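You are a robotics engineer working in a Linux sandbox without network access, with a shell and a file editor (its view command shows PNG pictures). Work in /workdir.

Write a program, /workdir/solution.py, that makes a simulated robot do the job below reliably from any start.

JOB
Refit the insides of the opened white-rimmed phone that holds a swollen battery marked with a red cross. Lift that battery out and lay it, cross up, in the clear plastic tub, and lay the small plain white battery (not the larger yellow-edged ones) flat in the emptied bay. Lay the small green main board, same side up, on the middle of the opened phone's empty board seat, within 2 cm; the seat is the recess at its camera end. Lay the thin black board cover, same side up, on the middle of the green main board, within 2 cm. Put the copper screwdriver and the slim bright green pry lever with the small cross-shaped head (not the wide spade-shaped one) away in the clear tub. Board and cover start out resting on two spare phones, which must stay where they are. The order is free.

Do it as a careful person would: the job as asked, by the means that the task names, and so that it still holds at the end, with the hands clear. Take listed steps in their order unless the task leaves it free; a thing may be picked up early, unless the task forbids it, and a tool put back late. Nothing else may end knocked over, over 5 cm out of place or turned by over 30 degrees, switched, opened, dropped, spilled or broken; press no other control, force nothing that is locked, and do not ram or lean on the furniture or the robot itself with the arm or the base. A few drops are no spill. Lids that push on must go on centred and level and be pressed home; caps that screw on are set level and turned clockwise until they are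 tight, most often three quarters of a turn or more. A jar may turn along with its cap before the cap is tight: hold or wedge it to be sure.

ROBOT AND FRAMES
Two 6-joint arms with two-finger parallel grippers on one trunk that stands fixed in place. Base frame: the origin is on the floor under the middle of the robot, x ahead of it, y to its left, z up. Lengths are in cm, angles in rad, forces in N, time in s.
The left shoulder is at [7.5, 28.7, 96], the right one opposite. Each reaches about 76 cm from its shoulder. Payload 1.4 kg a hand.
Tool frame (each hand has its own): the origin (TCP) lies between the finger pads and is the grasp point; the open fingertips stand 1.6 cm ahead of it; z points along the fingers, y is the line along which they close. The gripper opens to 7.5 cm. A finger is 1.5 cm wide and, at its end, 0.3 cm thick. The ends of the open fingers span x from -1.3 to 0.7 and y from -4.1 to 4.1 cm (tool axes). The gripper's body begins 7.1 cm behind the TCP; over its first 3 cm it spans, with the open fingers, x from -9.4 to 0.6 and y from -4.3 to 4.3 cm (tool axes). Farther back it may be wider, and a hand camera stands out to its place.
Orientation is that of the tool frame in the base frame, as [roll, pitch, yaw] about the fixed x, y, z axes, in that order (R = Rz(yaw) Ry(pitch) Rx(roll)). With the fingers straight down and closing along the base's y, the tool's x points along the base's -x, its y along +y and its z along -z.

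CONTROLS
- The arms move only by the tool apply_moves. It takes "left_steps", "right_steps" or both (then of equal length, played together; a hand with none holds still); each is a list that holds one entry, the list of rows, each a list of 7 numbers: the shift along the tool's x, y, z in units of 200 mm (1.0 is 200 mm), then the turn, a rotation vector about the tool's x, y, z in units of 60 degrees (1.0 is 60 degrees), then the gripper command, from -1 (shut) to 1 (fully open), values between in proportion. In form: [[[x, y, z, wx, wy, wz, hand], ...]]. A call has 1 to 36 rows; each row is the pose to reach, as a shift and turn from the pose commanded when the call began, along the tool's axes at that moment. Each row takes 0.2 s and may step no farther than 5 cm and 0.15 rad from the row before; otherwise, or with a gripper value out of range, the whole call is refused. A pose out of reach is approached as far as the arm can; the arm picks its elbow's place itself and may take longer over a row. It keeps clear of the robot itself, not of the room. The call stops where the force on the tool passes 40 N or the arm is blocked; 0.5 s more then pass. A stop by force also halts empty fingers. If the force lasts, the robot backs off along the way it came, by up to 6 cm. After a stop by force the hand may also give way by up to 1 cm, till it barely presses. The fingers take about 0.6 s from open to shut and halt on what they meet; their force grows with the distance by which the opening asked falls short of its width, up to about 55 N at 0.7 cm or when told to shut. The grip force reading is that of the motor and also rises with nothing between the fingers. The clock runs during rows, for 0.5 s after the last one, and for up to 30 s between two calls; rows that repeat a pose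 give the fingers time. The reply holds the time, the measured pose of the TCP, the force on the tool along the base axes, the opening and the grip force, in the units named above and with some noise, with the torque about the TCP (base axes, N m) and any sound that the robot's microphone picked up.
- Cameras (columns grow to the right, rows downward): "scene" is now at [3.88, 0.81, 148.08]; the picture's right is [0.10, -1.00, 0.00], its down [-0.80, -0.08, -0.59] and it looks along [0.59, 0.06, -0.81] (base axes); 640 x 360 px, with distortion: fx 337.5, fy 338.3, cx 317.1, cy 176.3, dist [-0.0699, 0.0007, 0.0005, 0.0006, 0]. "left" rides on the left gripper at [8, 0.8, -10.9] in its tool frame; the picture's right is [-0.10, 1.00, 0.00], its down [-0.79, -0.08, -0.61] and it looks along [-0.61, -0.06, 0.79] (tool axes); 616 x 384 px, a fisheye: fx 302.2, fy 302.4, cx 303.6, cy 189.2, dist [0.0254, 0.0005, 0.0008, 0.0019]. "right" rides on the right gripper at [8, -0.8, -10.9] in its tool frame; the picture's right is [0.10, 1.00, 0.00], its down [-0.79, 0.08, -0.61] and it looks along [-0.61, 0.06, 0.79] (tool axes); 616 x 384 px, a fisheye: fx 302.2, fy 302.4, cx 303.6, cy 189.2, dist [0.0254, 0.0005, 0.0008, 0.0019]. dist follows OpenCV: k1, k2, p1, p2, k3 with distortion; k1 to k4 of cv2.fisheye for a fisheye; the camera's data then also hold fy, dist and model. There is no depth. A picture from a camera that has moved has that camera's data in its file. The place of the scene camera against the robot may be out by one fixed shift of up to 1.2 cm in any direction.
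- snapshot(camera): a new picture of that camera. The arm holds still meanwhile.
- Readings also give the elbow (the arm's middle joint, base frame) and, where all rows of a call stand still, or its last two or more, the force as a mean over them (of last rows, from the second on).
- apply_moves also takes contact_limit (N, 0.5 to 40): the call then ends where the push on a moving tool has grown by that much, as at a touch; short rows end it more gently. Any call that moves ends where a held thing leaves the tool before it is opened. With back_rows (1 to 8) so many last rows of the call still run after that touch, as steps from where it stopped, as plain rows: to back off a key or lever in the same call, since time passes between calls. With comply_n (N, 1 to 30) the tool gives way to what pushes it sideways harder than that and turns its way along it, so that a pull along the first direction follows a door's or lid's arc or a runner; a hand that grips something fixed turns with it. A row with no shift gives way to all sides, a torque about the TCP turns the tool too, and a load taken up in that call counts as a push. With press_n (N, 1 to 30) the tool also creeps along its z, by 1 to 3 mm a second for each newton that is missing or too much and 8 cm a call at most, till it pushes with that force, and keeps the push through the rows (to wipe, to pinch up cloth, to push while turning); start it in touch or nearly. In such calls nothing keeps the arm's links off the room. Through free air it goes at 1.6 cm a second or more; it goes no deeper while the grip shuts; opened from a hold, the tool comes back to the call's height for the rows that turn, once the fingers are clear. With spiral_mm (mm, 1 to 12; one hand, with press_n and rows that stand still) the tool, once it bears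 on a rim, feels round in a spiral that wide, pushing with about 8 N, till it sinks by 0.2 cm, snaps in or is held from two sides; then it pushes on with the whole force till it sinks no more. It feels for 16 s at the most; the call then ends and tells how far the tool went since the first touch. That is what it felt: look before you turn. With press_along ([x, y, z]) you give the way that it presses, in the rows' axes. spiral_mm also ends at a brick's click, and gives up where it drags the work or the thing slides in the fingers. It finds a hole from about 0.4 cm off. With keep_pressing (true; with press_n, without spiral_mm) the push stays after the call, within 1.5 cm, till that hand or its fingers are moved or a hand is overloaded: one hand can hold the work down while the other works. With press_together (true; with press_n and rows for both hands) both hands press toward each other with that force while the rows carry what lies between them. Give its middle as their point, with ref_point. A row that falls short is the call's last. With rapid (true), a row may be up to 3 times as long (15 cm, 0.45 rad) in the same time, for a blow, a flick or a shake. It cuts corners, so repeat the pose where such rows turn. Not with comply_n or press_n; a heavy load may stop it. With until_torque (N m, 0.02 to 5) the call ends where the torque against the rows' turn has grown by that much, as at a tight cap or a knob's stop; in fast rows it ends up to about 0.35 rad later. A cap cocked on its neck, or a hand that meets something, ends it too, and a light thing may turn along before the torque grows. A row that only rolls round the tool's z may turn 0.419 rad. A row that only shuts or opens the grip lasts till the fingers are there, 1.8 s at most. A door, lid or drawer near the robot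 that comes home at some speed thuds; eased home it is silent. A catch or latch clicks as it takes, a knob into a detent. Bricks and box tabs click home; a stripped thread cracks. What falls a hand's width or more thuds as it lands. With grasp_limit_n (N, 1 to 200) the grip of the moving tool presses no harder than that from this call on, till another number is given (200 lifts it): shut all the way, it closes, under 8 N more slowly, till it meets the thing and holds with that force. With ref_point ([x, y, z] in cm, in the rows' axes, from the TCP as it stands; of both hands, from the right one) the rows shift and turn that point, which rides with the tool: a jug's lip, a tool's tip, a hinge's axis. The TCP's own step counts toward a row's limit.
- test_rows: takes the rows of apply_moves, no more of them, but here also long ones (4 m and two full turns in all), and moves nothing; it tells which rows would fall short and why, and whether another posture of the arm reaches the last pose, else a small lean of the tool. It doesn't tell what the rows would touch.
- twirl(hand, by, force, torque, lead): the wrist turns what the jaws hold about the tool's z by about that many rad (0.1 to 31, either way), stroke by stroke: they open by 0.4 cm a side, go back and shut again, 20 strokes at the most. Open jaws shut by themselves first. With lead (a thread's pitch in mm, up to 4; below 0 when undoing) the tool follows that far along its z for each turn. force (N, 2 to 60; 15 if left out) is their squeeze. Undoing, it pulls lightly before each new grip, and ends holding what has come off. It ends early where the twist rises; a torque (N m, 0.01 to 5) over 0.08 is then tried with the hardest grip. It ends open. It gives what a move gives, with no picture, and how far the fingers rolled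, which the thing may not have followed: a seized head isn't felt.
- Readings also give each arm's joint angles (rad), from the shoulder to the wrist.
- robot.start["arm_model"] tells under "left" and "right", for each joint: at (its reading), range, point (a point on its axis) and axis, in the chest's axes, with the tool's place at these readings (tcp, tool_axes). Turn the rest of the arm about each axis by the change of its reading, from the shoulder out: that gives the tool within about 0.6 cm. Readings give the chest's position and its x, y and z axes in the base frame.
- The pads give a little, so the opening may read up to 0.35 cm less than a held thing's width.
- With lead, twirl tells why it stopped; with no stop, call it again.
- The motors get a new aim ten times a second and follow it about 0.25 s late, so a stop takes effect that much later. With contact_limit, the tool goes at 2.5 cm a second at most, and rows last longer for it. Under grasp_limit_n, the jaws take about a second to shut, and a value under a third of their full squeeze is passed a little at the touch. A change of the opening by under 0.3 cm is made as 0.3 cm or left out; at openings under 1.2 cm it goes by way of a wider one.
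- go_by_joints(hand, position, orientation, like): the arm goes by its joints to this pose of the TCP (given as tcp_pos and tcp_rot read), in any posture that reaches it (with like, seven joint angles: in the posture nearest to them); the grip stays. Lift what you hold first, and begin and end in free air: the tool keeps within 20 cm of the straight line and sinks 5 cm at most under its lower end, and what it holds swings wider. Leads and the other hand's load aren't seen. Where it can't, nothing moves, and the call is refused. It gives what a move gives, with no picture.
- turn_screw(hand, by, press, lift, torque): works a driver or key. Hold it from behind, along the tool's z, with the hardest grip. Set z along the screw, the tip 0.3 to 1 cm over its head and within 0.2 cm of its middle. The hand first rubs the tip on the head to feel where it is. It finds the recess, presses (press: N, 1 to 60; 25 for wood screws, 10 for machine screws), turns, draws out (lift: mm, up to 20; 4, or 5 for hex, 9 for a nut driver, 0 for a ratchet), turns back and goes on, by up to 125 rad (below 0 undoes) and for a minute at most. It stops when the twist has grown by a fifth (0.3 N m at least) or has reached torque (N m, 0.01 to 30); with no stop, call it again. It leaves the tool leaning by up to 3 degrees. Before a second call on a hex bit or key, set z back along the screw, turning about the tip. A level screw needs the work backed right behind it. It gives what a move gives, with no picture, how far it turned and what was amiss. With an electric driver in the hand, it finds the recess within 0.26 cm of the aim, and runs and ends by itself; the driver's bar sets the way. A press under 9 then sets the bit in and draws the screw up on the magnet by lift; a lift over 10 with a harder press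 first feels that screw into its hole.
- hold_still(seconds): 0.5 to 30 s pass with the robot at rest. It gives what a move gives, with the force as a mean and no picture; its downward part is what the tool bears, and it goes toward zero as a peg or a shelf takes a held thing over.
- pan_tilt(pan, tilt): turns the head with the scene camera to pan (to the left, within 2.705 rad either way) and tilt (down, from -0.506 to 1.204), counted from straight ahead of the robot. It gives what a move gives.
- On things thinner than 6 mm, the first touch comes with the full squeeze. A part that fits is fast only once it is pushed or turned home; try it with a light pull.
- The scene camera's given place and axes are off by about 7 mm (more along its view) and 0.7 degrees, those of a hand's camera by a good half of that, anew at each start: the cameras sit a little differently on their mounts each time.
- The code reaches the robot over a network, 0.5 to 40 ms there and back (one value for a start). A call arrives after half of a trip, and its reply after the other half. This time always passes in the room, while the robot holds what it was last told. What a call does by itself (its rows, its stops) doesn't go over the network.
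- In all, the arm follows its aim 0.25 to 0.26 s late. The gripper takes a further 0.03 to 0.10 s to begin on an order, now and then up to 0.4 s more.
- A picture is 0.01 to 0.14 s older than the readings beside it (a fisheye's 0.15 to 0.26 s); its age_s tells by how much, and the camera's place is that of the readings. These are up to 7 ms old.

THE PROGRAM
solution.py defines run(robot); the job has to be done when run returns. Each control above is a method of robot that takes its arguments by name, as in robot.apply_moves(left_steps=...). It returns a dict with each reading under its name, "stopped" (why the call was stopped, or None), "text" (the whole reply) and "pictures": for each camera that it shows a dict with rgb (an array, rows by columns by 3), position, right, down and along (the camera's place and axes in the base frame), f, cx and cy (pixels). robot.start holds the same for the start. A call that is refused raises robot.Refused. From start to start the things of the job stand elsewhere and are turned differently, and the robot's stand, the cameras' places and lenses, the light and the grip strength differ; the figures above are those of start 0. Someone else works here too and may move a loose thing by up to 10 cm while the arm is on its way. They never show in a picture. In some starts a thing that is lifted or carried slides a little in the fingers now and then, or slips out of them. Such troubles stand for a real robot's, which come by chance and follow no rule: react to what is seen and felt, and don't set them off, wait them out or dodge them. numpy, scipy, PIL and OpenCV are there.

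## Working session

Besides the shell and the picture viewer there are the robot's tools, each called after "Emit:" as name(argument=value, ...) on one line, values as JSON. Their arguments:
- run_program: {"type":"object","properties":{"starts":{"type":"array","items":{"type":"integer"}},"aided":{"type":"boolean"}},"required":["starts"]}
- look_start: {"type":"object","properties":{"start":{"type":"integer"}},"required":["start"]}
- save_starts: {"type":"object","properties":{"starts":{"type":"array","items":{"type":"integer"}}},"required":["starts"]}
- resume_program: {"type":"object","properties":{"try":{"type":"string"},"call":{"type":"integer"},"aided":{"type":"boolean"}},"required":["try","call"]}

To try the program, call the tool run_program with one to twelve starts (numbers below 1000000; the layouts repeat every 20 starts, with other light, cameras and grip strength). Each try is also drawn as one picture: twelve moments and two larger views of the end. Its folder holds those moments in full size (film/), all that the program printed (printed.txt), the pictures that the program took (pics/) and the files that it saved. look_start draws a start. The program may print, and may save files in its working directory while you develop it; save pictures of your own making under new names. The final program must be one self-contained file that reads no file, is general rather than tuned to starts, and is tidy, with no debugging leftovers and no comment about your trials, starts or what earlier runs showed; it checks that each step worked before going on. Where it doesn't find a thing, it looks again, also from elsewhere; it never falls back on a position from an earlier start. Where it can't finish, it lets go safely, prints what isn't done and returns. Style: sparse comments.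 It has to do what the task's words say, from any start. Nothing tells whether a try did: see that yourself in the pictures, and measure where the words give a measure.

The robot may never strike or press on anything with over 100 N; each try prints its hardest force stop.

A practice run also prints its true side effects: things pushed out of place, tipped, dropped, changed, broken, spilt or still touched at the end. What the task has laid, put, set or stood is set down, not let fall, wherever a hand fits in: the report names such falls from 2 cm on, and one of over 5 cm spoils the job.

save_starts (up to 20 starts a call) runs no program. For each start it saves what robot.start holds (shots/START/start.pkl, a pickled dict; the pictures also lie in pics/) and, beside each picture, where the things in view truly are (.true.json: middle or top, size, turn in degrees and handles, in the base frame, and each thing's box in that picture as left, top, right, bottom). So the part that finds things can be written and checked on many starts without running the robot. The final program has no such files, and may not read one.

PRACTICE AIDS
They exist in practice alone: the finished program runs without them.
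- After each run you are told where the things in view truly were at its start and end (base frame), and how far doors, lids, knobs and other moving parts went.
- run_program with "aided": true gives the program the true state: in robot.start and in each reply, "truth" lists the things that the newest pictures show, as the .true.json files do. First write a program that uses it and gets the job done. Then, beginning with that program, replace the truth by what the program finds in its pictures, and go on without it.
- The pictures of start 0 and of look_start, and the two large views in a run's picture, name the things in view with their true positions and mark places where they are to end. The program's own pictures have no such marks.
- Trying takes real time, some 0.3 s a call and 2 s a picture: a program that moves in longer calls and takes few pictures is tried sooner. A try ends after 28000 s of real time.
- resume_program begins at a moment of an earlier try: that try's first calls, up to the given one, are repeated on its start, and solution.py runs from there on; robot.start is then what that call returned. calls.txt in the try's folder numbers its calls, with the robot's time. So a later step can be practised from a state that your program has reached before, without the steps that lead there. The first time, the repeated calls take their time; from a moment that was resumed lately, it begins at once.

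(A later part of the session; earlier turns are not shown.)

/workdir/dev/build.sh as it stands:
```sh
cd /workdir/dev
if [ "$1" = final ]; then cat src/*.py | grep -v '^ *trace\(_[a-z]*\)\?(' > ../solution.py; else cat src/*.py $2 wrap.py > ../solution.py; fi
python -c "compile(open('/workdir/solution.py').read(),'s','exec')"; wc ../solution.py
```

```bash
cd /workdir/dev; cat src/50_bench.py; cat wrap.py; cat lg.sh; cat cl.py; cat cl2.py
```

```text
# ---------------------------------------------------------------- what lies where

class Bench:
    """Keeps track of the things on the table, in the frame of the first scene picture."""

    START_HEIGHT = {"tub": 0, "white battery": 0, "main board": 1, "board cover": 1, "pry lever": 0}
    # The score from which a sighting in a hand picture is believed.
    SURE = {"phone": 0.45, "tub": 0.55, "swollen battery": 0.5, "white battery": 0.52,
            "main board": 0.45, "board cover": 0.48, "screwdriver": 0.4, "pry lever": 0.35}

    def __init__(self, robot):
        self.robot = robot
        self.arms = [Arm(robot, side) for side in SIDE]
        self.poses, self.carriers, self.seen_in, self.spares = {}, {}, {}, []
        self.cloth = self.area = None
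        self.dropped = set()

    def solids(self):
        return ([SHAPES[name].solid(pose, 0.6) for name, pose in self.poses.items()]
                + [SHAPES["spare phone"].solid(pose, 0.8) for pose in self.spares])

    def ground(self, place):
        """Roughly the height at which something would lie at this place."""
        stands = [(self.poses["phone"], "phone", 0.4)] + [(spare, "spare phone", 1.0) for spare in self.spares]
        tops = [top for pose, name, top in stands if depth_inside(place, pose, SHAPES[name].size) > 0]
        return TABLE + (1.4 if self.over("tub", place) > TUB_FLARE else max(tops, default=0.1))

    def over(self, name, points):
        return depth_inside(points, self.poses[name], SHAPES[name].size)

    def resting(self, name, pose):
        return lying(*pose.p[:2], self.ground(pose.p) if name in PLATES + TOOLS else TABLE, pose.yaw)

    def by_tub(self, name):
        return name in self.dropped and self.over("tub", self.poses[name].p) > -9

    def on_rim(self, name, pose):
        """Whether a thing has fallen so that it rests on the tub's rim."""
        rim = (pose.inverse() @ self.poses["tub"])(SHAPES["tub"].points)
        return name in self.dropped and (abs(rim) < SHAPES[name].size * (0.5, 0.5, 0) + (0.3, 0.5, 0.8)).all(1).any()

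    def scene(self):
        for arm in self.arms:
            arm.park()
        view = View(self.robot.snapshot(camera="scene")["pictures"]["scene"])
        if self.cloth:
            view.pose = view.given @ self.cloth.view.given.inverse() @ self.cloth.view.pose
        return view

    def locate(self, arm, view):
        """The view without the gripper, at the camera's true pose."""
        view = view.without(gripper_solids(view.gap), 4, arm.mount)
        camera = arm.chain.forward(view.q)[0] @ arm.mount
        doubt = arm.drift.advance(view.q, camera)
        guess = arm.drift.apply(view.q, camera)
        self.cloth.locate(view, self.solids(), guess, doubt)
        arm.drift.learn(camera, view)
        trace_view(self, arm, view, guess)
        return view

    def look(self, arm):
        return self.locate(arm, arm.picture())

    def travel(self, arm, goal, height=TABLE + 7, pace=4.0, detour=(0, 0, 0)):
        """Takes a hand to the goal, crossing the table with the fingertips at this height or above."""
        for other in self.arms:
            if other is not arm or arm.adrift:
                other.park()
        way = []
        if norm(miss(arm.pose, goal) * (1, 1, 0, 6, 6, 6)) > 2:
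            way = [arm.eased(pose.shifted(UP * max(height - pose(TIP)[2], 0))) for pose in (arm.pose, goal)]
            if norm(detour) > 1:
                halfway = arm.true_pose(np.mean([arm.joints_for(pose) for pose in way], axis=0))
                way.insert(1, arm.eased(halfway.shifted((way[0](TIP) + way[1](TIP)) / 2 + detour - halfway(TIP))))
        arm.go(*way, arm.eased(goal), pace=pace, rest=2)

    def survey(self):
        """Finds the things, and the true places of the cameras."""
        for pan, tilt in ((-0.1, 1.05), (0.3, 0.9), (-0.5, 0.9)):
            self.robot.pan_tilt(pan=pan, tilt=tilt)
            scene = self.scene()
            phone = search(scene, SHAPES["loaded phone"], (20, -40), (75, 40), TABLE)[0]
            if phone.score > 0.4:
                break
        else:
            raise Failed("the opened phone is not in sight")
        middle = phone.pose.p
        self.area = np.maximum(middle[:2] - (16, 48), (18, -65)), np.minimum(middle[:2] + (21, 40), (78, 65))
        self.poses.update({"phone": phone.pose, "swollen battery": phone.pose @ BAY})
        beside = scene.without(self.solids(), 1)
        for name, height in self.START_HEIGHT.items():
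            self.poses[name] = search(beside, SHAPES[name], *self.area, TABLE + height)[0].pose
        for name in ("main board", "board cover"):
            place = self.poses[name].p[:2]
            self.spares.append(search(scene, SHAPES["spare phone"], place - 5, place + 5, TABLE)[0].pose)
        self.cloth = Cloth(scene.without(self.solids(), 2), middle)
        views = self.calibrate([shot for arm in self.arms for shot in self.tour(arm)])
        # The screwdriver is too slim for the head's camera.
        self.poses["screwdriver"] = self.leads("screwdriver", views[-3:])[0].pose

    def tour(self, arm):
        """Pictures of the phone and of what lies on this arm's side of it."""
        sign, middle = SIDE[arm.side], self.poses["phone"].p
        for offset, yaw, opening in (((-2, 15 * sign, 13), 0.0, FULL_GAP), ((-4, 11 * sign, 9), -0.5 * sign, 2.5),
                                     ((-1, 0, 6.5), 0.0, FULL_GAP)):
            arm.opening = opening
            with suppress(Failed):
                self.travel(arm, arm.eased(pointing(middle + offset, yaw, 0), AT_EASE))
            yield arm, arm.picture()

    def calibrate(self, shots):
        for arm in self.arms:
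            arm.mount = fit_mount([view for owner, view in shots if owner is arm], arm.mount)
        views = [view for view in (self.locate(*shot) for shot in shots) if view.alike]
        self.cloth.level(views, self.solids())
        # The phone's known size tells the true height of the cameras.
        ratios, weights = [1.0], [0.012 ** -2]
        for view in views:
            phone, height = self.near(view, "phone", self.poses["phone"], Sighting.LEVEL), view.pose.p[2] - TABLE
            if phone.score > self.SURE["phone"] and phone.seen > 0.6:
                ratios.append((view.pose.p[2] - phone.pose.p[2]) / height)
                weights.append((0.003 * (norm(view.pose.p - phone.pose.p) / 18) ** 3 / phone.seen ** 2) ** -2)
        trace("scale", (np.array(ratios) - 1) * 100, 100 * np.array(weights) ** -0.5)
        self.cloth.rescale(np.average(ratios, weights=weights), self.poses["phone"].p)
        for arm in self.arms:
            arm.drift = Drift(arm.chain)
        return [self.locate(*shot) for shot in shots]

    def near(self, view, name, start, leeway=None, reach=1.5, turn=0.12):
        """The best sighting of a thing round a start pose, in the plane of that pose."""
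        shape, merit = SHAPES[name], partial(self.merit, name)
        leeway = leeway or (Sighting.LEVEL if name in PLATES else Sighting.FLAT)
        reach, turn = np.full(2, reach), min(turn, shape.period / 2)
        found = search(view, shape, -reach, reach, 0, (-turn, turn), leeway, start)
        as_before = Frame(self.poses[name].p, start.R) if name in PLATES else start
        best = max(*found, Sighting(view, shape, as_before, leeway), key=merit)
        best = max(best, Sighting(view, shape, best.pose, leeway), key=merit)
        if name in PLATES and leeway == Sighting.LEVEL:
            tilted = Sighting(view, shape, Sighting(view, shape, best.pose, Sighting.LOOSE).pose, Sighting.LOOSE)
            if tilted.pose.tilt > 0.04 and merit(tilted) > max(1.2 * merit(best), self.SURE[name]):
                return tilted
        return best

    def nearby(self, view, name):
        """Sightings of a thing where it was last seen."""
        last, fallen_tool = self.poses[name], name in self.dropped and name in TOOLS
        if fallen_tool or last.tilt > 0.1 or self.on_rim(name, last):
            yield self.near(view, name, last, None if fallen_tool else Sighting.LOOSE)
        if not fallen_tool:
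            yield self.near(view, name, self.resting(name, last))

    def elsewhere(self, view, name):
        """Sightings of a thing that may have been moved, or have fallen against the tub's rim."""
        start = self.resting(name, self.poses[name])
        yield self.near(view, name, start, reach=11, turn=np.pi)
        if self.by_tub(name) and name in TOOLS:
            yield self.near(view, name, lying(*start.p[:2], TABLE + 3.5), reach=11, turn=np.pi)
        elif self.by_tub(name):
            rim = self.poses["tub"](np.insert(TUB_RIM, 2, SHAPES["tub"].size[2], axis=1))
            for (a, b), tilt in product(zip(rim, rim[1:]), np.linspace(-1.2, 1.2, 17)):
                reach = np.array([4, norm(b - a) / 2 + 3])
                plane = lying(*(a + b) / 2, np.arctan2(a[0] - b[0], b[1] - a[1])) @ Frame(R=rotation((0, tilt, 0)))
                if norm(plane.p - start.p) < reach[1] + 6 and plane.inverse()(view.pose.p)[2] > 3:
                    yield from search(view, SHAPES[name], -reach, reach, 0, None, Sighting.LOOSE, plane)

    def merit(self, name, sighting):
        """The score, less if the thing would float."""
        pose = sighting.pose
        if any(arm.load for arm in self.arms) or name not in PLATES:
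            return sighting.score
        if self.on_rim(name, pose):
            return 0.95 * sighting.score
        return sighting.score * ramp(abs(pose.p[2] - self.ground(pose.p)) - 3 * pose.tilt, 2.9, 0.4)

    def note(self, name, pose):
        for rider, carrier in self.carriers.items():
            if carrier == name:
                self.poses[rider] = pose @ self.poses[name].inverse() @ self.poses[rider]
        self.poses[name] = pose

    def spot(self, view, name, trust=1.0, tracking=False):
        """Finds a thing in a hand picture, also if it has been moved, and notes its pose."""
        sure, merit = self.SURE[name], partial(self.merit, name)
        if self.by_tub(name) and not tracking:
            with suppress(Lost):
                self.spot(view, "tub", trust=0.7)
        found = max(self.nearby(view, name), key=merit)
        trace_sighting(self, name, found, "near")
        if merit(found) < (0.6 if tracking else 1.3) * sure:
            whole = [s for s in self.elsewhere(view, name) if s.seen > (0.75 if name in PLATES + TOOLS else 0.6)]
            moved = max(whole, key=merit, default=found)
            trace_sighting(self, name, moved, "wide")
            if merit(moved) > max(sure, 1.1 * merit(found)):
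                found = moved
        # Close to the hand, reflections and shade may spoil the colours.
        if max(merit(found), 0.5 * found.outline * tracking) < trust * sure:
            raise Lost(name)
        self.note(name, found.pose)
        self.seen_in[name] = view
        return found.pose

    def leads(self, name, views):
        """Where a thing might be, likeliest first."""
        found = [sighting for view in views for sighting in search(view, SHAPES[name], *self.area, TABLE + 0.3)]
        work = self.poses["phone"].p
        found.sort(key=lambda sighting: 0.005 * norm(sighting.pose.p - work) - self.merit(name, sighting))
        return [a for i, a in enumerate(found) if all(norm(a.pose.p - b.pose.p) > 4 for b in found[:i])]

    def inspect(self, place, yaw=0.0, height=9.0):
        """A picture of a place from above, by the nearer hand."""
        arm = min(self.arms, key=lambda arm: norm(place[:2] - arm.chain.points[0, :2]) + 6 * arm.parked)
        arm.opening = FULL_GAP
        self.travel(arm, arm.eased(pointing((*place[:2], TABLE + height), -yaw * SIDE[arm.side], 0), AT_EASE))
        return self.look(arm)

    def triangulate(self, name):
        """Finds the height and slope of a tool, which one picture does not tell."""
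        frame, planes = self.resting(name, self.poses[name]), []
        for step, yaw in (((-4, 0, 0), 0.0), ((0, 7, 0), 0.0), ((0, -7, 0), 0.0), (0, 1.4)):
            with suppress(Failed):
                view = self.inspect(frame.p + step, yaw, height=7)
                eye, seen = frame.inverse()(view.pose.p), frame.inverse() @ self.spot(view, name)
                normal = np.cross(seen.p - eye, seen.R[:, 0])
                planes.append(np.r_[normal, normal @ eye] / norm(normal))
        if len(planes) > 1:
            # A weak pull toward lying flat settles what the pictures leave open.
            planes = np.array(planes + [(0, 0, 0.04, 0)])
            (y, dy), (z, dz) = np.linalg.pinv(planes[:, 1:3]) @ np.c_[planes[:, 3], -planes[:, 0]]
            pose = frame @ Frame((0, y, z), rotation((0, -np.arctan(dz), dy)))
            trace("   planes", planes[:, 1:3] @ (y, z) - planes[:, 3], y, z, dy, dz)
            self.note(name, self.near(self.seen_in[name], name, pose, reach=2.5).pose)

    def find(self, name):
        """Looks for a lost thing: where it was, where the head sees its like, then all over the table."""
        def stations():
            for step in [(0, 0, 0)] + [(0, 8, 0), (0, -8, 0)] * (name in self.dropped):
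                yield known, step, 0.0
            for lead in self.leads(name, [self.scene()])[:3]:
                yield lead.pose, 0, 0.0
            yield known, 0, 0.9
            for place in plane_grid(self.area[0] + 9, self.area[1] - 4, 16.0, TABLE).reshape(-1, 3):
                yield Frame(place), 0, 0.0

        known = self.poses[name]
        for guess, step, yaw in stations():
            with suppress(Failed):
                view = self.inspect(guess.p + step, yaw)
                self.poses[name] = guess
                self.spot(view, name)
                if name in self.dropped and name in TOOLS:
                    self.triangulate(name)
                return
            self.poses[name] = known
        raise Failed(f"the {name} is nowhere to be seen")




# ================================================================ dev wrapper
import pickle, sys, time, traceback
np.set_printoptions(precision=2, suppress=True, linewidth=200)
DEG = np.array([1, 1, 1, 57.3, 57.3, 57.3])
NOTES = []
class Spy:
    def __init__(s, robot):
        s.robot = robot; s.start = robot.start; s.Refused = robot.Refused; s.log = [('start', {}, robot.start)]
    def __getattr__(s, name):
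        def call(**kw):
            r = getattr(s.robot, name)(**kw); s.log.append((name, kw, r))
            extra = {k: v for k, v in r.items() if k not in s.start and 'mean' not in k and 'allow' not in k and k != 'taken' and 'stop' not in k}
            if extra or r.get('stopped'): trace('!!', name, str(r.get('stopped'))[:70], extra)
            return r
        return call
def trace(*a):
    print('[%d]' % (len(SPY.log) - 1), *[round(float(x), 2) if isinstance(x, (float, np.floating)) else x for x in a], file=OUT)
def pack(f): return None if f is None else (f.p, f.R)
def trace_view(bench, arm, view, guess):
    idx = next(i for i in range(len(SPY.log) - 1, 0, -1) if SPY.log[i][0] == 'snapshot' and np.array_equal(list(SPY.log[i][2]['pictures'].values())[0]['rgb'][:20], view.rgb[:20]))
    NOTES.append(('view', idx, arm.side, pack(view.pose), pack(arm.mount), view.gap, view.q, {k: pack(v) for k, v in bench.poses.items()}, pack(arm.load), pack(guess), pack(bench.cloth.view.pose), view.alike))
    trace('    view', idx, arm.side[0], view.alike, guess.step_to(view.pose) * DEG)
TRUE = {'phone': 'opened phone', 'tub': 'parts tub', 'white battery': 'spare battery'}
def trace_sighting(bench, name, s, tag):
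    t = SPY.log[-1][2].get('truth') or []
    t = [x for x in (t if isinstance(t, list) else t['things']) if x['name'] == TRUE.get(name, name) and 'centre' in x]
    NOTES.append(('sight', len(SPY.log) - 1, name, pack(s.pose), s.score, tag))
    trace('    see', name, tag, 'score', s.score, 'seen', s.seen, s.pose.p, 'yaw', np.degrees(s.pose.yaw), 'tilt', np.degrees(s.pose.tilt), *(['true', t[0]['centre'], t[0].get('foot_top_z')] if t else []))
_run = run
def run(robot):
    global SPY, OUT
    SPY = Spy(robot); OUT = open('out.txt', 'w', buffering=1); t = time.process_time()
    try: _run(SPY)
    finally:
        trace('cpu', time.process_time() - t); pickle.dump(SPY.log, open('log.pkl', 'wb')); pickle.dump(NOTES, open('notes.pkl', 'wb'))
grep -v "${4:- view \|flat/slid\|lower}" /workdir/runs/$(echo $1 | sed 's/_/_start/')/out.txt | awk -F'[][]' -v a=$2 -v b=$3 '$2>=a && $2<=b' | sed 's/swollen battery/bat/g;s/screwdriver/scr/g;s/pry lever/lev/g;s/  */ /g;s/ score / /' | cut -c1-130
from lib import *
rows=[]
for d in sorted(glob.glob('/workdir/runs/0'+sys.argv[1]+'_start*')):
    N=pickle.load(open(d+'/notes.pkl','rb'));V={n[1]:n for n in N if n[0]=='view'};o=[]
    for name in ('swollen battery',)+TOOLS:
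        S=[n for n in N if n[0]=='sight' and n[2]==name and n[5]=='held']
        for n in S:
            v=V[max(k for k in V if k<=n[1])];p=unpack(n[3])
            if depth_inside(p.p,unpack(v[7]['tub']),SHAPES['tub'].size)>0:
                hand=unpack(v[3])@unpack(v[4]).inverse();guess=unpack(v[9])@unpack(v[4]).inverse()
                o.append('%s low %.1f tip %.1f d%+.1f'%(v[2][0],SHAPES[name].solid(p)[:,2].min()-80,tip_height(hand)-80,hand.p[2]-guess.p[2]));break
    s=int(d.split('start')[1]);rows.append((s%20,s,o))
for r in sorted(rows):print(r[0],r[1],' | '.join(r[2]))
"""clearance along the commanded ferry path (by the readings' frame, tied to both ends)"""
from lib import *
def rd(r,s):return Frame(r[s+'_tcp_pos'],Rotation.from_euler('xyz',r[s+'_tcp_rot']).as_matrix())
for nm in sys.argv[1:]:
    R=Run(nm.replace('_','_start'));S=[n for n in R.sights if n[2]=='swollen battery' and n[5]=='held'];i=S[0][1];v=R.views[i];s=v[2]
    hand=unpack(v[3])@unpack(v[4]).inverse();load=hand.inverse()@unpack(S[0][3]);tub=unpack(v[7]['tub']);o=[]
    for w in R.L[i+1][1][s+'_steps'][0]:
        h=hand@Frame(np.array(w[:3])*20,rotation(np.array(w[3:6])*np.pi/3));P=SHAPES['swollen battery'].solid(h@load)
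        o.append('%.0f:%.1f'%(depth_inside(P,tub,SHAPES['tub'].size).max(),P[:,2].min()-80))
    print(nm,' '.join(o))
```

```bash
cd /workdir/dev; sh build.sh; python cl2.py 025_100 025_120 025_109 025_89 025_114 2>&1 | head -20
```

```text
 1761 10720 87073 ../solution.py
025_100 -6:-2.9 -6:-1.3 -6:-0.1 -5:-0.2 -4:-0.1 -2:-0.1 -1:0.0 1:0.0 3:-0.7 5:-0.6 6:-0.5 5:-0.4 4:-0.3 4:-0.3 3:-0.2 3:-0.2 3:-0.2 3:-0.2
025_120 -6:-3.2 -6:-1.6 -6:-0.4 -5:-0.5 -4:-0.4 -2:-0.3 -1:-0.2 1:-0.2 3:-1.0 5:-0.9 6:-0.8 5:-0.7 4:-0.7 4:-0.6 3:-0.5 3:-0.5 3:-0.5 3:-0.5
025_109 -4:-2.2 -4:-0.8 -4:0.3 -4:-0.6 -3:-0.7 -2:-0.8 -2:-0.9 -1:-1.0 0:-1.1 1:-1.2 2:-1.3 3:-1.4 4:-1.5 5:-1.6 6:-1.7 6:-1.8 5:-1.9 5:-2.0 4:-2.1 4:-2.1 4:-2.1 4:-2.1 4:-2.1
025_89 -4:-2.9 -4:-1.4 -4:-0.2 -3:-0.4 -2:-0.4 -0:-0.5 1:-0.5 3:-0.6 5:-0.6 6:-0.7 6:-0.8 5:-0.8 4:-0.9 4:-0.9 4:-0.9 4:-0.9 4:-0.9
025_114 -4:-2.9 -4:-1.3 -4:-0.1 -3:-0.5 -2:-1.0 -0:-1.0 2:-0.9 3:-0.8 5:-0.8 6:-0.7 6:-0.6 5:-0.6 4:-0.5 4:-0.5 4:-0.5 4:-0.5 4:-0.5
```

Emit:
run_program(starts=[140,160,129,149,134,90,91,92])

```text
start 140: the program ran to its end; ended at 416 s after 257 calls; force stops 0; side effects: none; picture: runs/026_start140/film.png
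truly, at the start (base frame, cm): screwdriver middle [50.6, -10.0, 76.5], turned -92.0 degrees; parts tub middle [63.7, -17.9, 78.0], turned 90.0 degrees; pry lever middle [48.0, -14.0, 76.2], turned 0.0 degrees; swollen battery middle [54.3, -0.1, 76.8], turned -90.0 degrees; parts tub top [63.7, -17.9, 76.4], turned 90.0 degrees; spare battery middle [52.4, -31.5, 76.2], turned 4.0 degrees; battery bay top [54.1, -0.1, 76.4], turned -90.0 degrees; main board middle [65.7, 10.5, 77.1], turned -153.0 degrees; board cover seat top [60.4, 0.0, 76.5], turned -90.0 degrees; board cover middle [51.0, 14.0, 77.1], turned -90.0 degrees; phone middle [51.0, 14.0, 76.5], turned 0.0 degrees; speaker module middle [49.7, 0.0, 76.6], turned -90.0 degrees; opened phone middle [56.0, 0.0, 76.4], turned -90.0 degrees; small phone frame middle [63.1, -17.6, 77.4], turned -177.0 degrees; small phone middle [65.0, 13.0, 76.5], turned 0.0 degrees; small phone frame middle [64.6, -17.7, 76.7], turned 178.0 degrees
truly, at the end (base frame, cm): screwdriver middle [59.1, -18.0, 76.7], turned -46.0 degrees; parts tub middle [63.4, -18.0, 78.0], turned 90.0 degrees; pry lever middle [59.1, -18.0, 77.4], turned 4.0 degrees; swollen battery middle [64.0, -17.9, 78.1], turned -90.0 degrees; parts tub top [63.4, -18.0, 76.4], turned 90.0 degrees; spare battery middle [54.4, 0.0, 76.6], turned -90.0 degrees; battery bay top [54.2, 0.0, 76.4], turned -89.0 degrees; main board middle [60.5, 0.3, 76.4], turned -89.0 degrees; board cover seat top [60.5, 0.2, 76.5], turned -89.0 degrees; board cover middle [61.0, 0.3, 76.7], turned -89.0 degrees
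truly, parts that move: swivel cap turns from 0 (shut) to 360 (open) degrees: 0 at the start, 0 to 4.3 on the way, 0.1 at the end; power key slides from 0 (shut) to 1 (open) mm: -0 at the start, -0 to -0 on the way, -0 at the end
white battery: the right arm stopped short: stopped in row 20 (right hand): the held thing left the tool; the commanded pose is now the measured one
All six things have been laid in their places.

start 160: the program ran to its end; ended at 383 s after 237 calls; force stops 0; side effects: none; picture: runs/026_start160/film.png
truly, at the start (base frame, cm): screwdriver middle [50.6, -10.0, 76.5], turned -92.0 degrees; parts tub middle [63.7, -17.9, 78.0], turned 90.0 degrees; pry lever middle [48.0, -14.0, 76.2], turned 0.0 degrees; swollen battery middle [54.3, -0.1, 76.8], turned -90.0 degrees; parts tub top [63.7, -17.9, 76.4], turned 90.0 degrees; spare battery middle [52.4, -31.5, 76.2], turned 4.0 degrees; battery bay top [54.1, -0.1, 76.4], turned -90.0 degrees; main board middle [65.7, 10.5, 77.1], turned -153.0 degrees; board cover seat top [60.4, 0.0, 76.5], turned -90.0 degrees; board cover middle [51.0, 14.0, 77.1], turned -90.0 degrees; phone middle [51.0, 14.0, 76.5], turned 0.0 degrees; speaker module middle [49.7, 0.0, 76.6], turned -90.0 degrees; opened phone middle [56.0, 0.0, 76.4], turned -90.0 degrees; small phone middle [65.0, 13.0, 76.5], turned 0.0 degrees; small phone frame middle [63.1, -17.6, 77.4], turned -177.0 degrees; small phone frame middle [64.6, -17.7, 76.7], turned 178.0 degrees
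truly, at the end (base frame, cm): screwdriver middle [59.7, -18.7, 76.7], turned -177.0 degrees; parts tub middle [63.6, -17.9, 78.0], turned 90.0 degrees; pry lever middle [59.2, -18.0, 77.1], turned 6.0 degrees; swollen battery middle [64.2, -17.9, 78.1], turned -90.0 degrees; parts tub top [63.6, -17.9, 76.4], turned 90.0 degrees; spare battery middle [54.5, 0.1, 76.6], turned -90.0 degrees; battery bay top [54.4, 0.1, 76.4], turned -89.0 degrees; board cover seat top [60.7, 0.3, 76.5], turned -89.0 degrees; board cover middle [60.7, 0.2, 76.8], turned -89.0 degrees
truly, parts that move: swivel cap turns from 0 (shut) to 360 (open) degrees: 0 at the start, -0.6 to 0 on the way, -0 at the end
All six things have been laid in their places.

start 129: the program ran to its end; ended at 494 s after 310 calls; force stops 0; side effects: parts tub was pushed out of place; picture: runs/026_start129/film.png
truly, at the start (base frame, cm): screwdriver middle [40.6, 0.0, 76.5], turned -92.0 degrees; parts tub middle [53.0, -6.0, 78.0], turned -90.0 degrees; pry lever middle [38.0, -4.0, 76.2], turned 0.0 degrees; swollen battery middle [44.4, 9.9, 76.8], turned -90.0 degrees; parts tub top [53.0, -6.0, 76.4], turned -90.0 degrees; spare battery middle [39.5, -18.9, 76.2], turned -129.0 degrees; battery bay top [44.1, 9.9, 76.4], turned -90.0 degrees; main board middle [55.1, 25.3, 77.1], turned 146.0 degrees; board cover seat top [50.4, 10.0, 76.5], turned -90.0 degrees; board cover middle [41.0, 24.0, 77.1], turned -90.0 degrees; phone middle [41.0, 24.0, 76.5], turned 0.0 degrees; swivel cap middle [34.7, 0.0, 77.0], turned to 0.0 degrees (shut 0.0, open 360.0); speaker module middle [39.7, 10.0, 76.6], turned -90.0 degrees; opened phone middle [46.0, 10.0, 76.4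], turned -90.0 degrees; small phone middle [55.0, 23.0, 76.5], turned 0.0 degrees; small phone frame middle [52.1, -6.2, 76.7], turned -2.0 degrees
truly, at the end (base frame, cm): screwdriver middle [49.6, -10.6, 76.9], turned -13.0 degrees; parts tub middle [53.8, -11.7, 78.3], turned -100.0 degrees; pry lever middle [57.5, -12.4, 78.3], turned -9.0 degrees; swollen battery middle [53.4, -11.4, 78.4], turned -13.0 degrees; parts tub top [53.8, -11.7, 76.7], turned -100.0 degrees; spare battery middle [44.3, 9.8, 76.6], turned -90.0 degrees; battery bay top [44.0, 9.8, 76.4], turned -90.0 degrees; main board middle [50.4, 9.9, 76.4], turned 89.0 degrees; board cover seat top [50.3, 9.9, 76.5], turned -90.0 degrees; board cover middle [50.4, 9.8, 76.8], turned -91.0 degrees; phone middle [41.0, 24.0, 76.5], turned 0.0 degrees; speaker module middle [39.6, 10.0, 76.6], turned -90.0 degrees
truly, parts that move: swivel cap turns from 0 (shut) to 360 (open) degrees: 0 at the start, 0 to 0 on the way, 0 at the end; wallet flap turns from 178 (shut) to 0 (open) degrees: 0 at the start, 0 to 0 on the way, 0 at the end; tweezer leg turns from 0 (shut) to 3 (open) degrees: -0 at the start, -0 to -0 on the way, -0 at the end; power key slides from 0 (shut) to 1 (open) mm: -0 at the start, -0 to -0 on the way, -0 at the end
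swollen battery: the right arm stopped short: stopped in row 3 (right hand): the held thing left the tool; the commanded pose is now the measured one
swollen battery: the left arm stopped short: stopped in row 6 (left hand): the held thing left the tool; the commanded pose is now the measured one
swollen battery: the tub is not where it was
All six things have been laid in their places.

start 149: the program ran to its end; ended at 377 s after 230 calls; force stops 0; side effects: none; picture: runs/026_start149/film.png
truly, at the start (base frame, cm): screwdriver middle [40.6, 0.0, 76.5], turned -92.0 degrees; parts tub middle [53.0, -6.0, 78.0], turned -90.0 degrees; pry lever middle [38.0, -4.0, 76.2], turned 0.0 degrees; swollen battery middle [44.4, 9.9, 76.8], turned -90.0 degrees; parts tub top [53.0, -6.0, 76.4], turned -90.0 degrees; spare battery middle [39.5, -18.9, 76.2], turned -129.0 degrees; battery bay top [44.1, 9.9, 76.4], turned -90.0 degrees; main board middle [55.1, 25.3, 77.1], turned 146.0 degrees; board cover seat top [50.4, 10.0, 76.5], turned -90.0 degrees; board cover middle [41.0, 24.0, 77.1], turned -90.0 degrees; speaker module middle [39.7, 10.0, 76.6], turned -90.0 degrees; phone middle [41.0, 24.0, 76.5], turned 0.0 degrees; opened phone middle [46.0, 10.0, 76.4], turned -90.0 degrees; small phone frame middle [52.1, -6.2, 76.7], turned -2.0 degrees; small phone frame middle [53.6, -6.3, 77.4], turned 3.0 degrees; small phone middle [55.0, 23.0, 76.5], turned 0.0 degrees
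truly, at the end (base frame, cm): screwdriver middle [48.7, -5.7, 78.5], turned 8.0 degrees; parts tub middle [52.8, -6.1, 78.0], turned -91.0 degrees; swollen battery middle [50.7, -2.4, 78.1], turned -1.0 degrees; parts tub top [52.8, -6.1, 76.4], turned -91.0 degrees; spare battery middle [44.4, 10.1, 76.6], turned -90.0 degrees; battery bay top [44.3, 10.1, 76.4], turned -90.0 degrees; board cover seat top [50.6, 10.2, 76.5], turned -90.0 degrees; board cover middle [50.5, 10.4, 76.8], turned -89.0 degrees; phone middle [41.0, 24.0, 76.5], turned 0.0 degrees; speaker module middle [39.9, 10.2, 76.6], turned -90.0 degrees; small phone middle [55.0, 23.0, 76.5], turned 0.0 degrees
truly, parts that move: swivel cap turns from 0 (shut) to 360 (open) degrees: 0 at the start, -8.9 to 0 on the way, -5.7 at the end; tweezer leg turns from 0 (shut) to 3 (open) degrees: -0 at the start, -0 to -0 on the way, -0 at the end; power key slides from 0 (shut) to 1 (open) mm: -0 at the start, -0 to -0 on the way, -0 at the end
swollen battery: the right arm stopped short: stopped in row 22 (right hand): the held thing left the tool; the commanded pose is now the measured one
white battery: the right arm stopped short: stopped in row 11 (right hand): the held thing left the tool; the commanded pose is now the measured one
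All six things have been laid in their places.

start 134: the program ran to its end; ended at 368 s after 239 calls; force stops 0; side effects: none; picture: runs/026_start134/film.png
truly, at the start (base frame, cm): screwdriver middle [45.6, -20.0, 76.5], turned -92.0 degrees; parts tub middle [58.0, -26.0, 78.0], turned -90.0 degrees; pry lever middle [43.0, -24.0, 76.2], turned 0.0 degrees; swollen battery middle [49.3, -10.1, 76.8], turned -90.0 degrees; parts tub top [58.0, -26.0, 76.4], turned -90.0 degrees; spare battery middle [49.8, -41.6, 76.2], turned -168.0 degrees; battery bay top [49.1, -10.1, 76.4], turned -90.0 degrees; main board middle [60.0, -0.4, 77.1], turned 63.0 degrees; board cover seat top [55.4, -10.0, 76.5], turned -90.0 degrees; board cover middle [46.0, 4.0, 77.1], turned -90.0 degrees; phone middle [46.0, 4.0, 76.5], turned 0.0 degrees; speaker module middle [44.7, -10.0, 76.6], turned -90.0 degrees; opened phone middle [51.0, -10.0, 76.4], turned -90.0 degrees; small phone frame middle [57.1, -26.2, 76.7], turned -2.0 degrees; small phone frame middle [58.6, -26.3, 77.4], turned 3.0 degrees; small phone middle [60.0, 3.0, 76.5], turned 0.0 degrees
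truly, at the end (base frame, cm): screwdriver middle [53.3, -26.3, 77.4], turned 1.0 degrees; parts tub middle [57.8, -26.0, 78.0], turned -90.0 degrees; pry lever middle [62.5, -26.0, 77.1], turned -102.0 degrees; swollen battery middle [58.8, -25.9, 78.1], turned -89.0 degrees; parts tub top [57.8, -26.0, 76.4], turned -90.0 degrees; spare battery middle [49.1, -10.1, 76.6], turned -91.0 degrees; battery bay top [49.0, -10.0, 76.4], turned -90.0 degrees; main board middle [54.8, -10.1, 76.7], turned 87.0 degrees; board cover seat top [55.3, -9.9, 76.5], turned -90.0 degrees; board cover middle [55.5, -10.1, 76.9], turned -90.0 degrees; swivel cap middle [53.4, -32.2, 77.4], turned to 0.1 degrees (shut 0.0, open 360.0); tiny screw middle [44.4, -12.9, 76.6], turned -90.0 degrees
truly, parts that move: swivel cap turns from 0 (shut) to 360 (open) degrees: 0 at the start, 0 to 0.4 on the way, 0.1 at the end
All six things have been laid in their places.

start 90: the program ran to its end; ended at 372 s after 227 calls; force stops 0; side effects: none; picture: runs/026_start90/film.png
truly, at the start (base frame, cm): screwdriver middle [40.6, -10.0, 76.5], turned -92.0 degrees; parts tub middle [51.6, -25.6, 78.0], turned 104.0 degrees; pry lever middle [38.0, -14.0, 76.2], turned 0.0 degrees; swollen battery middle [44.3, -0.1, 76.8], turned -90.0 degrees; parts tub top [51.6, -25.6, 76.4], turned 104.0 degrees; spare battery middle [36.8, -28.7, 76.2], turned 173.0 degrees; battery bay top [44.1, -0.1, 76.4], turned -90.0 degrees; main board middle [55.1, 13.5, 77.1], turned -142.0 degrees; board cover seat top [50.4, 0.0, 76.5], turned -90.0 degrees; board cover middle [41.0, 14.0, 77.1], turned -90.0 degrees; swivel cap middle [34.7, -10.0, 77.0], turned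 to 0.0 degrees (shut 0.0, open 360.0); speaker module middle [39.7, 0.0, 76.6], turned -90.0 degrees; phone middle [41.0, 14.0, 76.5], turned 0.0 degrees; small phone frame middle [50.9, -25.5, 77.4], turned -163.0 degrees; small phone frame middle [52.4, -25.2, 76.7], turned -168.0 degrees; opened phone middle [46.0, 0.0, 76.4], turned -90.0 degrees
truly, at the end (base frame, cm): screwdriver middle [55.9, -24.0, 77.0], turned -173.0 degrees; parts tub middle [51.6, -25.6, 78.0], turned 104.0 degrees; pry lever middle [47.8, -26.5, 77.9], turned -166.0 degrees; swollen battery middle [52.0, -25.5, 78.1], turned 12.0 degrees; parts tub top [51.6, -25.6, 76.4], turned 104.0 degrees; spare battery middle [44.4, -0.1, 76.6], turned -90.0 degrees; battery bay top [44.1, -0.1, 76.4], turned -90.0 degrees; board cover seat top [50.4, 0.1, 76.5], turned -90.0 degrees; board cover middle [50.4, 0.1, 76.7], turned -90.0 degrees; small phone frame middle [50.8, -25.6, 77.4], turned -163.0 degrees; phone middle [41.0, 14.0, 76.5], turned 0.0 degrees; small phone frame middle [52.4, -25.2, 76.7], turned -168.0 degrees; swivel cap middle [57.2, -29.7, 76.8], turned to 0.3 degrees (shut 0.0, open 360.0)
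truly, parts that move: swivel cap turns from 0 (shut) to 360 (open) degrees: 0 at the start, 0 to 0.3 on the way, 0.3 at the end; wallet flap turns from 178 (shut) to 0 (open) degrees: 0 at the start, 0 to 0 on the way, 0 at the end; tweezer leg turns from 0 (shut) to 3 (open) degrees: -0 at the start, -0 to -0 on the way, -0 at the end; power key slides from 0 (shut) to 1 (open) mm: -0 at the start, -0 to -0 on the way, -0 at the end
swollen battery: the right arm stopped short: stopped in row 8 (right hand): the held thing left the tool; the commanded pose is now the measured one
main board: the left arm stopped short: stopped in row 11 (left hand): the held thing left the tool; the commanded pose is now the measured one
All six things have been laid in their places.

start 91: the program ran to its end; ended at 296 s after 188 calls; force stops 0; side effects: none; picture: runs/026_start91/film.png
truly, at the start (base frame, cm): screwdriver middle [40.6, -10.0, 76.5], turned -92.0 degrees; parts tub middle [53.0, -16.0, 78.0], turned -90.0 degrees; pry lever middle [38.0, -14.0, 76.2], turned 0.0 degrees; swollen battery middle [44.3, -0.1, 76.8], turned -90.0 degrees; parts tub top [53.0, -16.0, 76.4], turned -90.0 degrees; spare battery middle [41.4, -31.3, 76.2], turned 5.0 degrees; battery bay top [44.1, -0.1, 76.4], turned -90.0 degrees; main board middle [55.7, 9.7, 77.1], turned 158.0 degrees; board cover seat top [50.4, 0.0, 76.5], turned -90.0 degrees; board cover middle [41.0, 14.0, 77.1], turned -90.0 degrees; swivel cap middle [34.7, -10.0, 77.0], turned to 0.0 degrees (shut 0.0, open 360.0); speaker module middle [39.7, 0.0, 76.6], turned -90.0 degrees; phone middle [41.0, 14.0, 76.5], turned 0.0 degrees; opened phone middle [46.0, 0.0, 76.4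], turned -90.0 degrees; small phone frame middle [52.1, -16.2, 76.7], turned -2.0 degrees; small phone frame middle [53.6, -16.3, 77.4], turned 3.0 degrees
truly, at the end (base frame, cm): parts tub middle [53.0, -16.0, 78.0], turned -90.0 degrees; pry lever middle [49.4, -16.0, 77.3], turned 176.0 degrees; swollen battery middle [53.0, -16.1, 78.1], turned -8.0 degrees; parts tub top [53.0, -16.0, 76.4], turned -90.0 degrees; spare battery middle [44.4, 0.0, 76.6], turned -90.0 degrees; battery bay top [44.1, 0.0, 76.4], turned -90.0 degrees; main board middle [50.3, 0.1, 76.7], turned 90.0 degrees; board cover seat top [50.4, 0.1, 76.5], turned -90.0 degrees; board cover middle [50.7, 0.0, 76.9], turned -90.0 degrees; phone middle [41.0, 14.0, 76.5], turned 0.0 degrees
truly, parts that move: swivel cap turns from 0 (shut) to 360 (open) degrees: 0 at the start, -5.2 to 0.9 on the way, 0.9 at the end; wallet flap turns from 178 (shut) to 0 (open) degrees: 0 at the start, 0 to 0 on the way, 0 at the end; power key slides from 0 (shut) to 1 (open) mm: -0 at the start, -0 to -0 on the way, -0 at the end
All six things have been laid in their places.

start 92: the program ran to its end; ended at 334 s after 223 calls; force stops 0; side effects: none; picture: runs/026_start92/film.png
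truly, at the start (base frame, cm): screwdriver middle [30.6, -5.0, 76.5], turned -92.0 degrees; parts tub middle [43.0, -11.0, 78.0], turned -90.0 degrees; pry lever middle [28.0, -9.0, 76.2], turned 0.0 degrees; swollen battery middle [34.3, 4.9, 76.8], turned -90.0 degrees; parts tub top [43.0, -11.0, 76.4], turned -90.0 degrees; spare battery middle [38.9, -25.7, 76.2], turned 84.0 degrees; battery bay top [34.1, 4.9, 76.4], turned -90.0 degrees; main board middle [45.9, 15.6, 77.1], turned 165.0 degrees; board cover seat top [40.4, 5.0, 76.5], turned -90.0 degrees; board cover middle [31.0, 19.0, 77.1], turned -90.0 degrees; speaker module middle [29.7, 5.0, 76.6], turned -90.0 degrees; swivel cap middle [24.7, -5.0, 77.0], turned to 0.0 degrees (shut 0.0, open 360.0); phone middle [31.0, 19.0, 76.5], turned 0.0 degrees; opened phone middle [36.0, 5.0, 76.4], turned -90.0 degrees; small phone frame middle [42.1, -11.2, 76.7], turned -2.0 degrees; small phone frame middle [43.6, -11.3, 77.4], turned 3.0 degrees
truly, at the end (base frame, cm): screwdriver middle [47.5, -10.6, 76.8], turned 180.0 degrees; parts tub middle [43.0, -11.0, 78.0], turned -90.0 degrees; pry lever middle [39.2, -11.0, 77.3], turned 0.0 degrees; swollen battery middle [43.4, -10.9, 78.1], turned 0.0 degrees; parts tub top [43.0, -11.0, 76.4], turned -90.0 degrees; spare battery middle [34.4, 5.0, 76.6], turned -90.0 degrees; battery bay top [34.1, 5.0, 76.4], turned -90.0 degrees; main board middle [40.4, 5.1, 76.4], turned 90.0 degrees; board cover seat top [40.4, 5.2, 76.5], turned -90.0 degrees; board cover middle [40.6, 5.2, 76.7], turned -89.0 degrees; phone middle [31.0, 19.0, 76.5], turned 0.0 degrees; screw dish middle [51.5, -37.5, 76.7], turned -90.0 degrees; small phone middle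 [45.0, 18.0, 76.5], turned 0.0 degrees; temperature dial middle [61.3, -47.8, 79.0], turned to 0.0 degrees (shut 0.0, open 120.0)
truly, parts that move: swivel cap turns from 0 (shut) to 360 (open) degrees: 0 at the start, -4.6 to 0 on the way, -4.6 at the end; temperature dial turns from 0 (shut) to 120 (open) degrees: 0 at the start, 0 to 0 on the way, 0 at the end; power key slides from 0 (shut) to 1 (open) mm: -0 at the start, -0 to -0 on the way, -0 at the end
white battery: the white battery is not where it was
All six things have been laid in their places.
```

```bash
cd /workdir/dev; sh lg.sh 026_129 0 140 | head -150
```

```text
[18] scale [ 0. -1.19 -0.65 -0.96 -0.82 0.17] [1.2 1.63 0.55 1.37 1.86 0.63]
[18] ===== bat
[18] plan bat right 2.79 lean 29.0 width 5.8 tub [0. 0. 1.7] 0.0
[20] see bat near 0.67 seen 1.0 [44.92 10.54 76.31] yaw 0.89 tilt 0.0
[24] see bat near 0.72 seen 1.0 [44.76 10.59 76.33] yaw 0.6 tilt 0.0
[24] hover [ 0.14 -0.01 -0. -0.07 0.11 -0.35] 
[28] see bat near 0.75 seen 1.0 [44.75 10.65 76.32] yaw 0.76 tilt 0.0
[28] touch [ 0.14 0.03 -0.41 0.07 0.37 -0.08] tip [44.61 10.62 76.73]
[30] gripped 5.74
[32] lifted 5.74
[33] see bat held 0.68 seen 0.87 [44.59 10.32 76.68] yaw 1.04 tilt 1.04
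[34] !! apply_moves stopped in row 3 (right hand): the held thing left the tool; the comma {}
[34] TROUBLE bat the right arm stopped short: stopped in row 3 (right hand): the held thing left the tool; the commanded pose is n
[40] see tub near 0.81 seen 0.49 [53.75 -5.22 76. ] yaw 90.38 tilt 0.0
[40] see bat near 0.64 seen 1.0 [44.63 10.33 76.25] yaw 0.76 tilt 0.0
[40] see bat wide 0.66 seen 1.0 [44.63 10.33 76.26] yaw 0.76 tilt 0.0
[40] plan bat left 4.51 lean 29.0 width 6.5 tub [0. 0. 1.7] 0.0
[42] see tub near 0.73 seen 0.62 [53.79 -5.25 76. ] yaw 90.43 tilt 0.0
[42] see bat near 0.64 seen 1.0 [44.56 10.52 76.52] yaw 0.56 tilt 0.0
[42] see bat wide 0.64 seen 1.0 [44.56 10.51 76.51] yaw 0.58 tilt 0.0
[46] see bat near 0.67 seen 1.0 [44.54 10.37 76.4 ] yaw 0.41 tilt 0.0
[46] hover [ 0.02 -0.08 -0.08 -0.25 -0.13 -0.27] 
[50] see bat near 0.57 seen 1.0 [44.53 10.31 76.36] yaw 0.45 tilt 0.0
[50] touch [ 0.09 0.1 -0.34 0.08 0.71 -0.14] tip [44.42 10.41 76.71]
[52] gripped 6.4
[54] lifted 6.33
[55] see bat held 0.4 seen 0.96 [44.1 10.5 77.21] yaw 0.51 tilt 0.62
[56] !! apply_moves stopped in row 6 (left hand): the held thing left the tool; the comman {}
[56] TROUBLE bat the left arm stopped short: stopped in row 6 (left hand): the held thing left the tool; the commanded pose is now
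[62] see tub near 0.81 seen 0.48 [53.77 -5.23 76. ] yaw 90.38 tilt 0.0
[62] see bat near 0.62 seen 1.0 [43.71 10.45 76.3 ] yaw 0.37 tilt 0.0
[62] see bat wide 0.6 seen 1.0 [43.69 10.46 76.33] yaw 0.24 tilt 0.0
[62] plan bat right 3.65 lean 24.0 width 5.8 tub [0. 0. 1.7] -1.57
[66] see tub near 0.73 seen 0.55 [53.82 -4.99 76. ] yaw 90.29 tilt 0.0
[66] see bat near 0.75 seen 1.0 [43.65 10.48 76.57] yaw 0.27 tilt 3.44
[70] see bat near 0.74 seen 1.0 [43.64 10.54 76.48] yaw -0.01 tilt 2.94
[70] hover [ 0.2 0.24 0.11 0.07 -0.36 0.03] 
[75] see bat near 0.74 seen 1.0 [43.61 10.53 76.49] yaw 0.5 tilt 2.93
[75] hover [-0.05 0.01 -0.02 -0.29 -0.01 0.74] 
[79] see bat near 0.72 seen 0.98 [43.61 10.55 76.49] yaw 0.54 tilt 2.77
[79] touch [-0.21 -0.15 -0.15 -0.48 0.4 0.03] tip [42.82 10.69 76.69]
[81] gripped 5.74
[83] lifted 5.74
[84] see bat held 0.69 seen 0.86 [43.6 10.51 77.33] yaw 0.04 tilt 3.21
[86] see bat held 0.26 seen 0.93 [52.63 -4.79 81.9 ] yaw -10.59 tilt 7.96
[86] see tub near 0.17 seen 0.67 [54.91 -5.95 76. ] yaw 87.38 tilt 0.0
[86] see tub wide 0.17 seen 0.67 [54.91 -5.95 76. ] yaw 87.38 tilt 0.0
[87] see bat held 0.3 seen 0.9 [52.76 -4.58 81.89] yaw -6.88 tilt 6.41
[89] see bat held 0.42 seen 0.9 [44.59 9.76 80.46] yaw 1.86 tilt 17.96
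[92] see bat held 0.27 seen 0.91 [43.96 10.11 77.91] yaw 0.18 tilt 9.97
[92] hover [-0.03 0.39 -0.21 1.15 -0.98 0.54] 
[104] see bat held 0.72 seen 0.85 [44.19 10.56 77.18] yaw 5.34 tilt 16.62
[104] hover [-0.47 -0.02 -0.7 -6.81 -1.61 -5.53] 
[116] see bat held 0.65 seen 0.84 [44.24 10.41 76.89] yaw 0.08 tilt 9.43
[116] hover [-0.53 0.04 -0.42 -1.18 -1.09 0.16] STUCK
[121] see bat near 0.66 seen 1.0 [44.45 10.52 76.18] yaw 1.0 tilt 0.0
[121] TROUBLE bat the tub is not where it was
[124] see tub near 0.14 seen 0.78 [52.94 -4.65 76. ] yaw 92.45 tilt 0.0
[124] see tub wide 0.57 seen 0.89 [ 54.84 -10.92 76. ] yaw 79.38 tilt 0.0
[128] see bat near 0.63 seen 1.0 [44.3 10.39 76.22] yaw 0.66 tilt 0.0
[128] see bat wide 0.66 seen 1.0 [44.29 10.39 76.23] yaw 0.62 tilt 0.0
[128] plan bat right 4.42 lean 29.0 width 5.8 tub [0. 0. 1.7] 0.0
[132] see bat near 0.75 seen 1.0 [44.3 10.45 76.46] yaw 0.58 tilt 2.36
[134] see bat near 0.61 seen 1.0 [44.41 10.45 76.39] yaw 0.62 tilt 0.0
[134] hover [ 0.32 0.05 -0.18 -0.25 -2.07 0.18] 
[137] see bat near 0.62 seen 1.0 [44.28 10.51 76.41] yaw 0.75 tilt 0.0
[137] hover [-0.19 0.13 0.3 0.06 0.04 0.37] 
```

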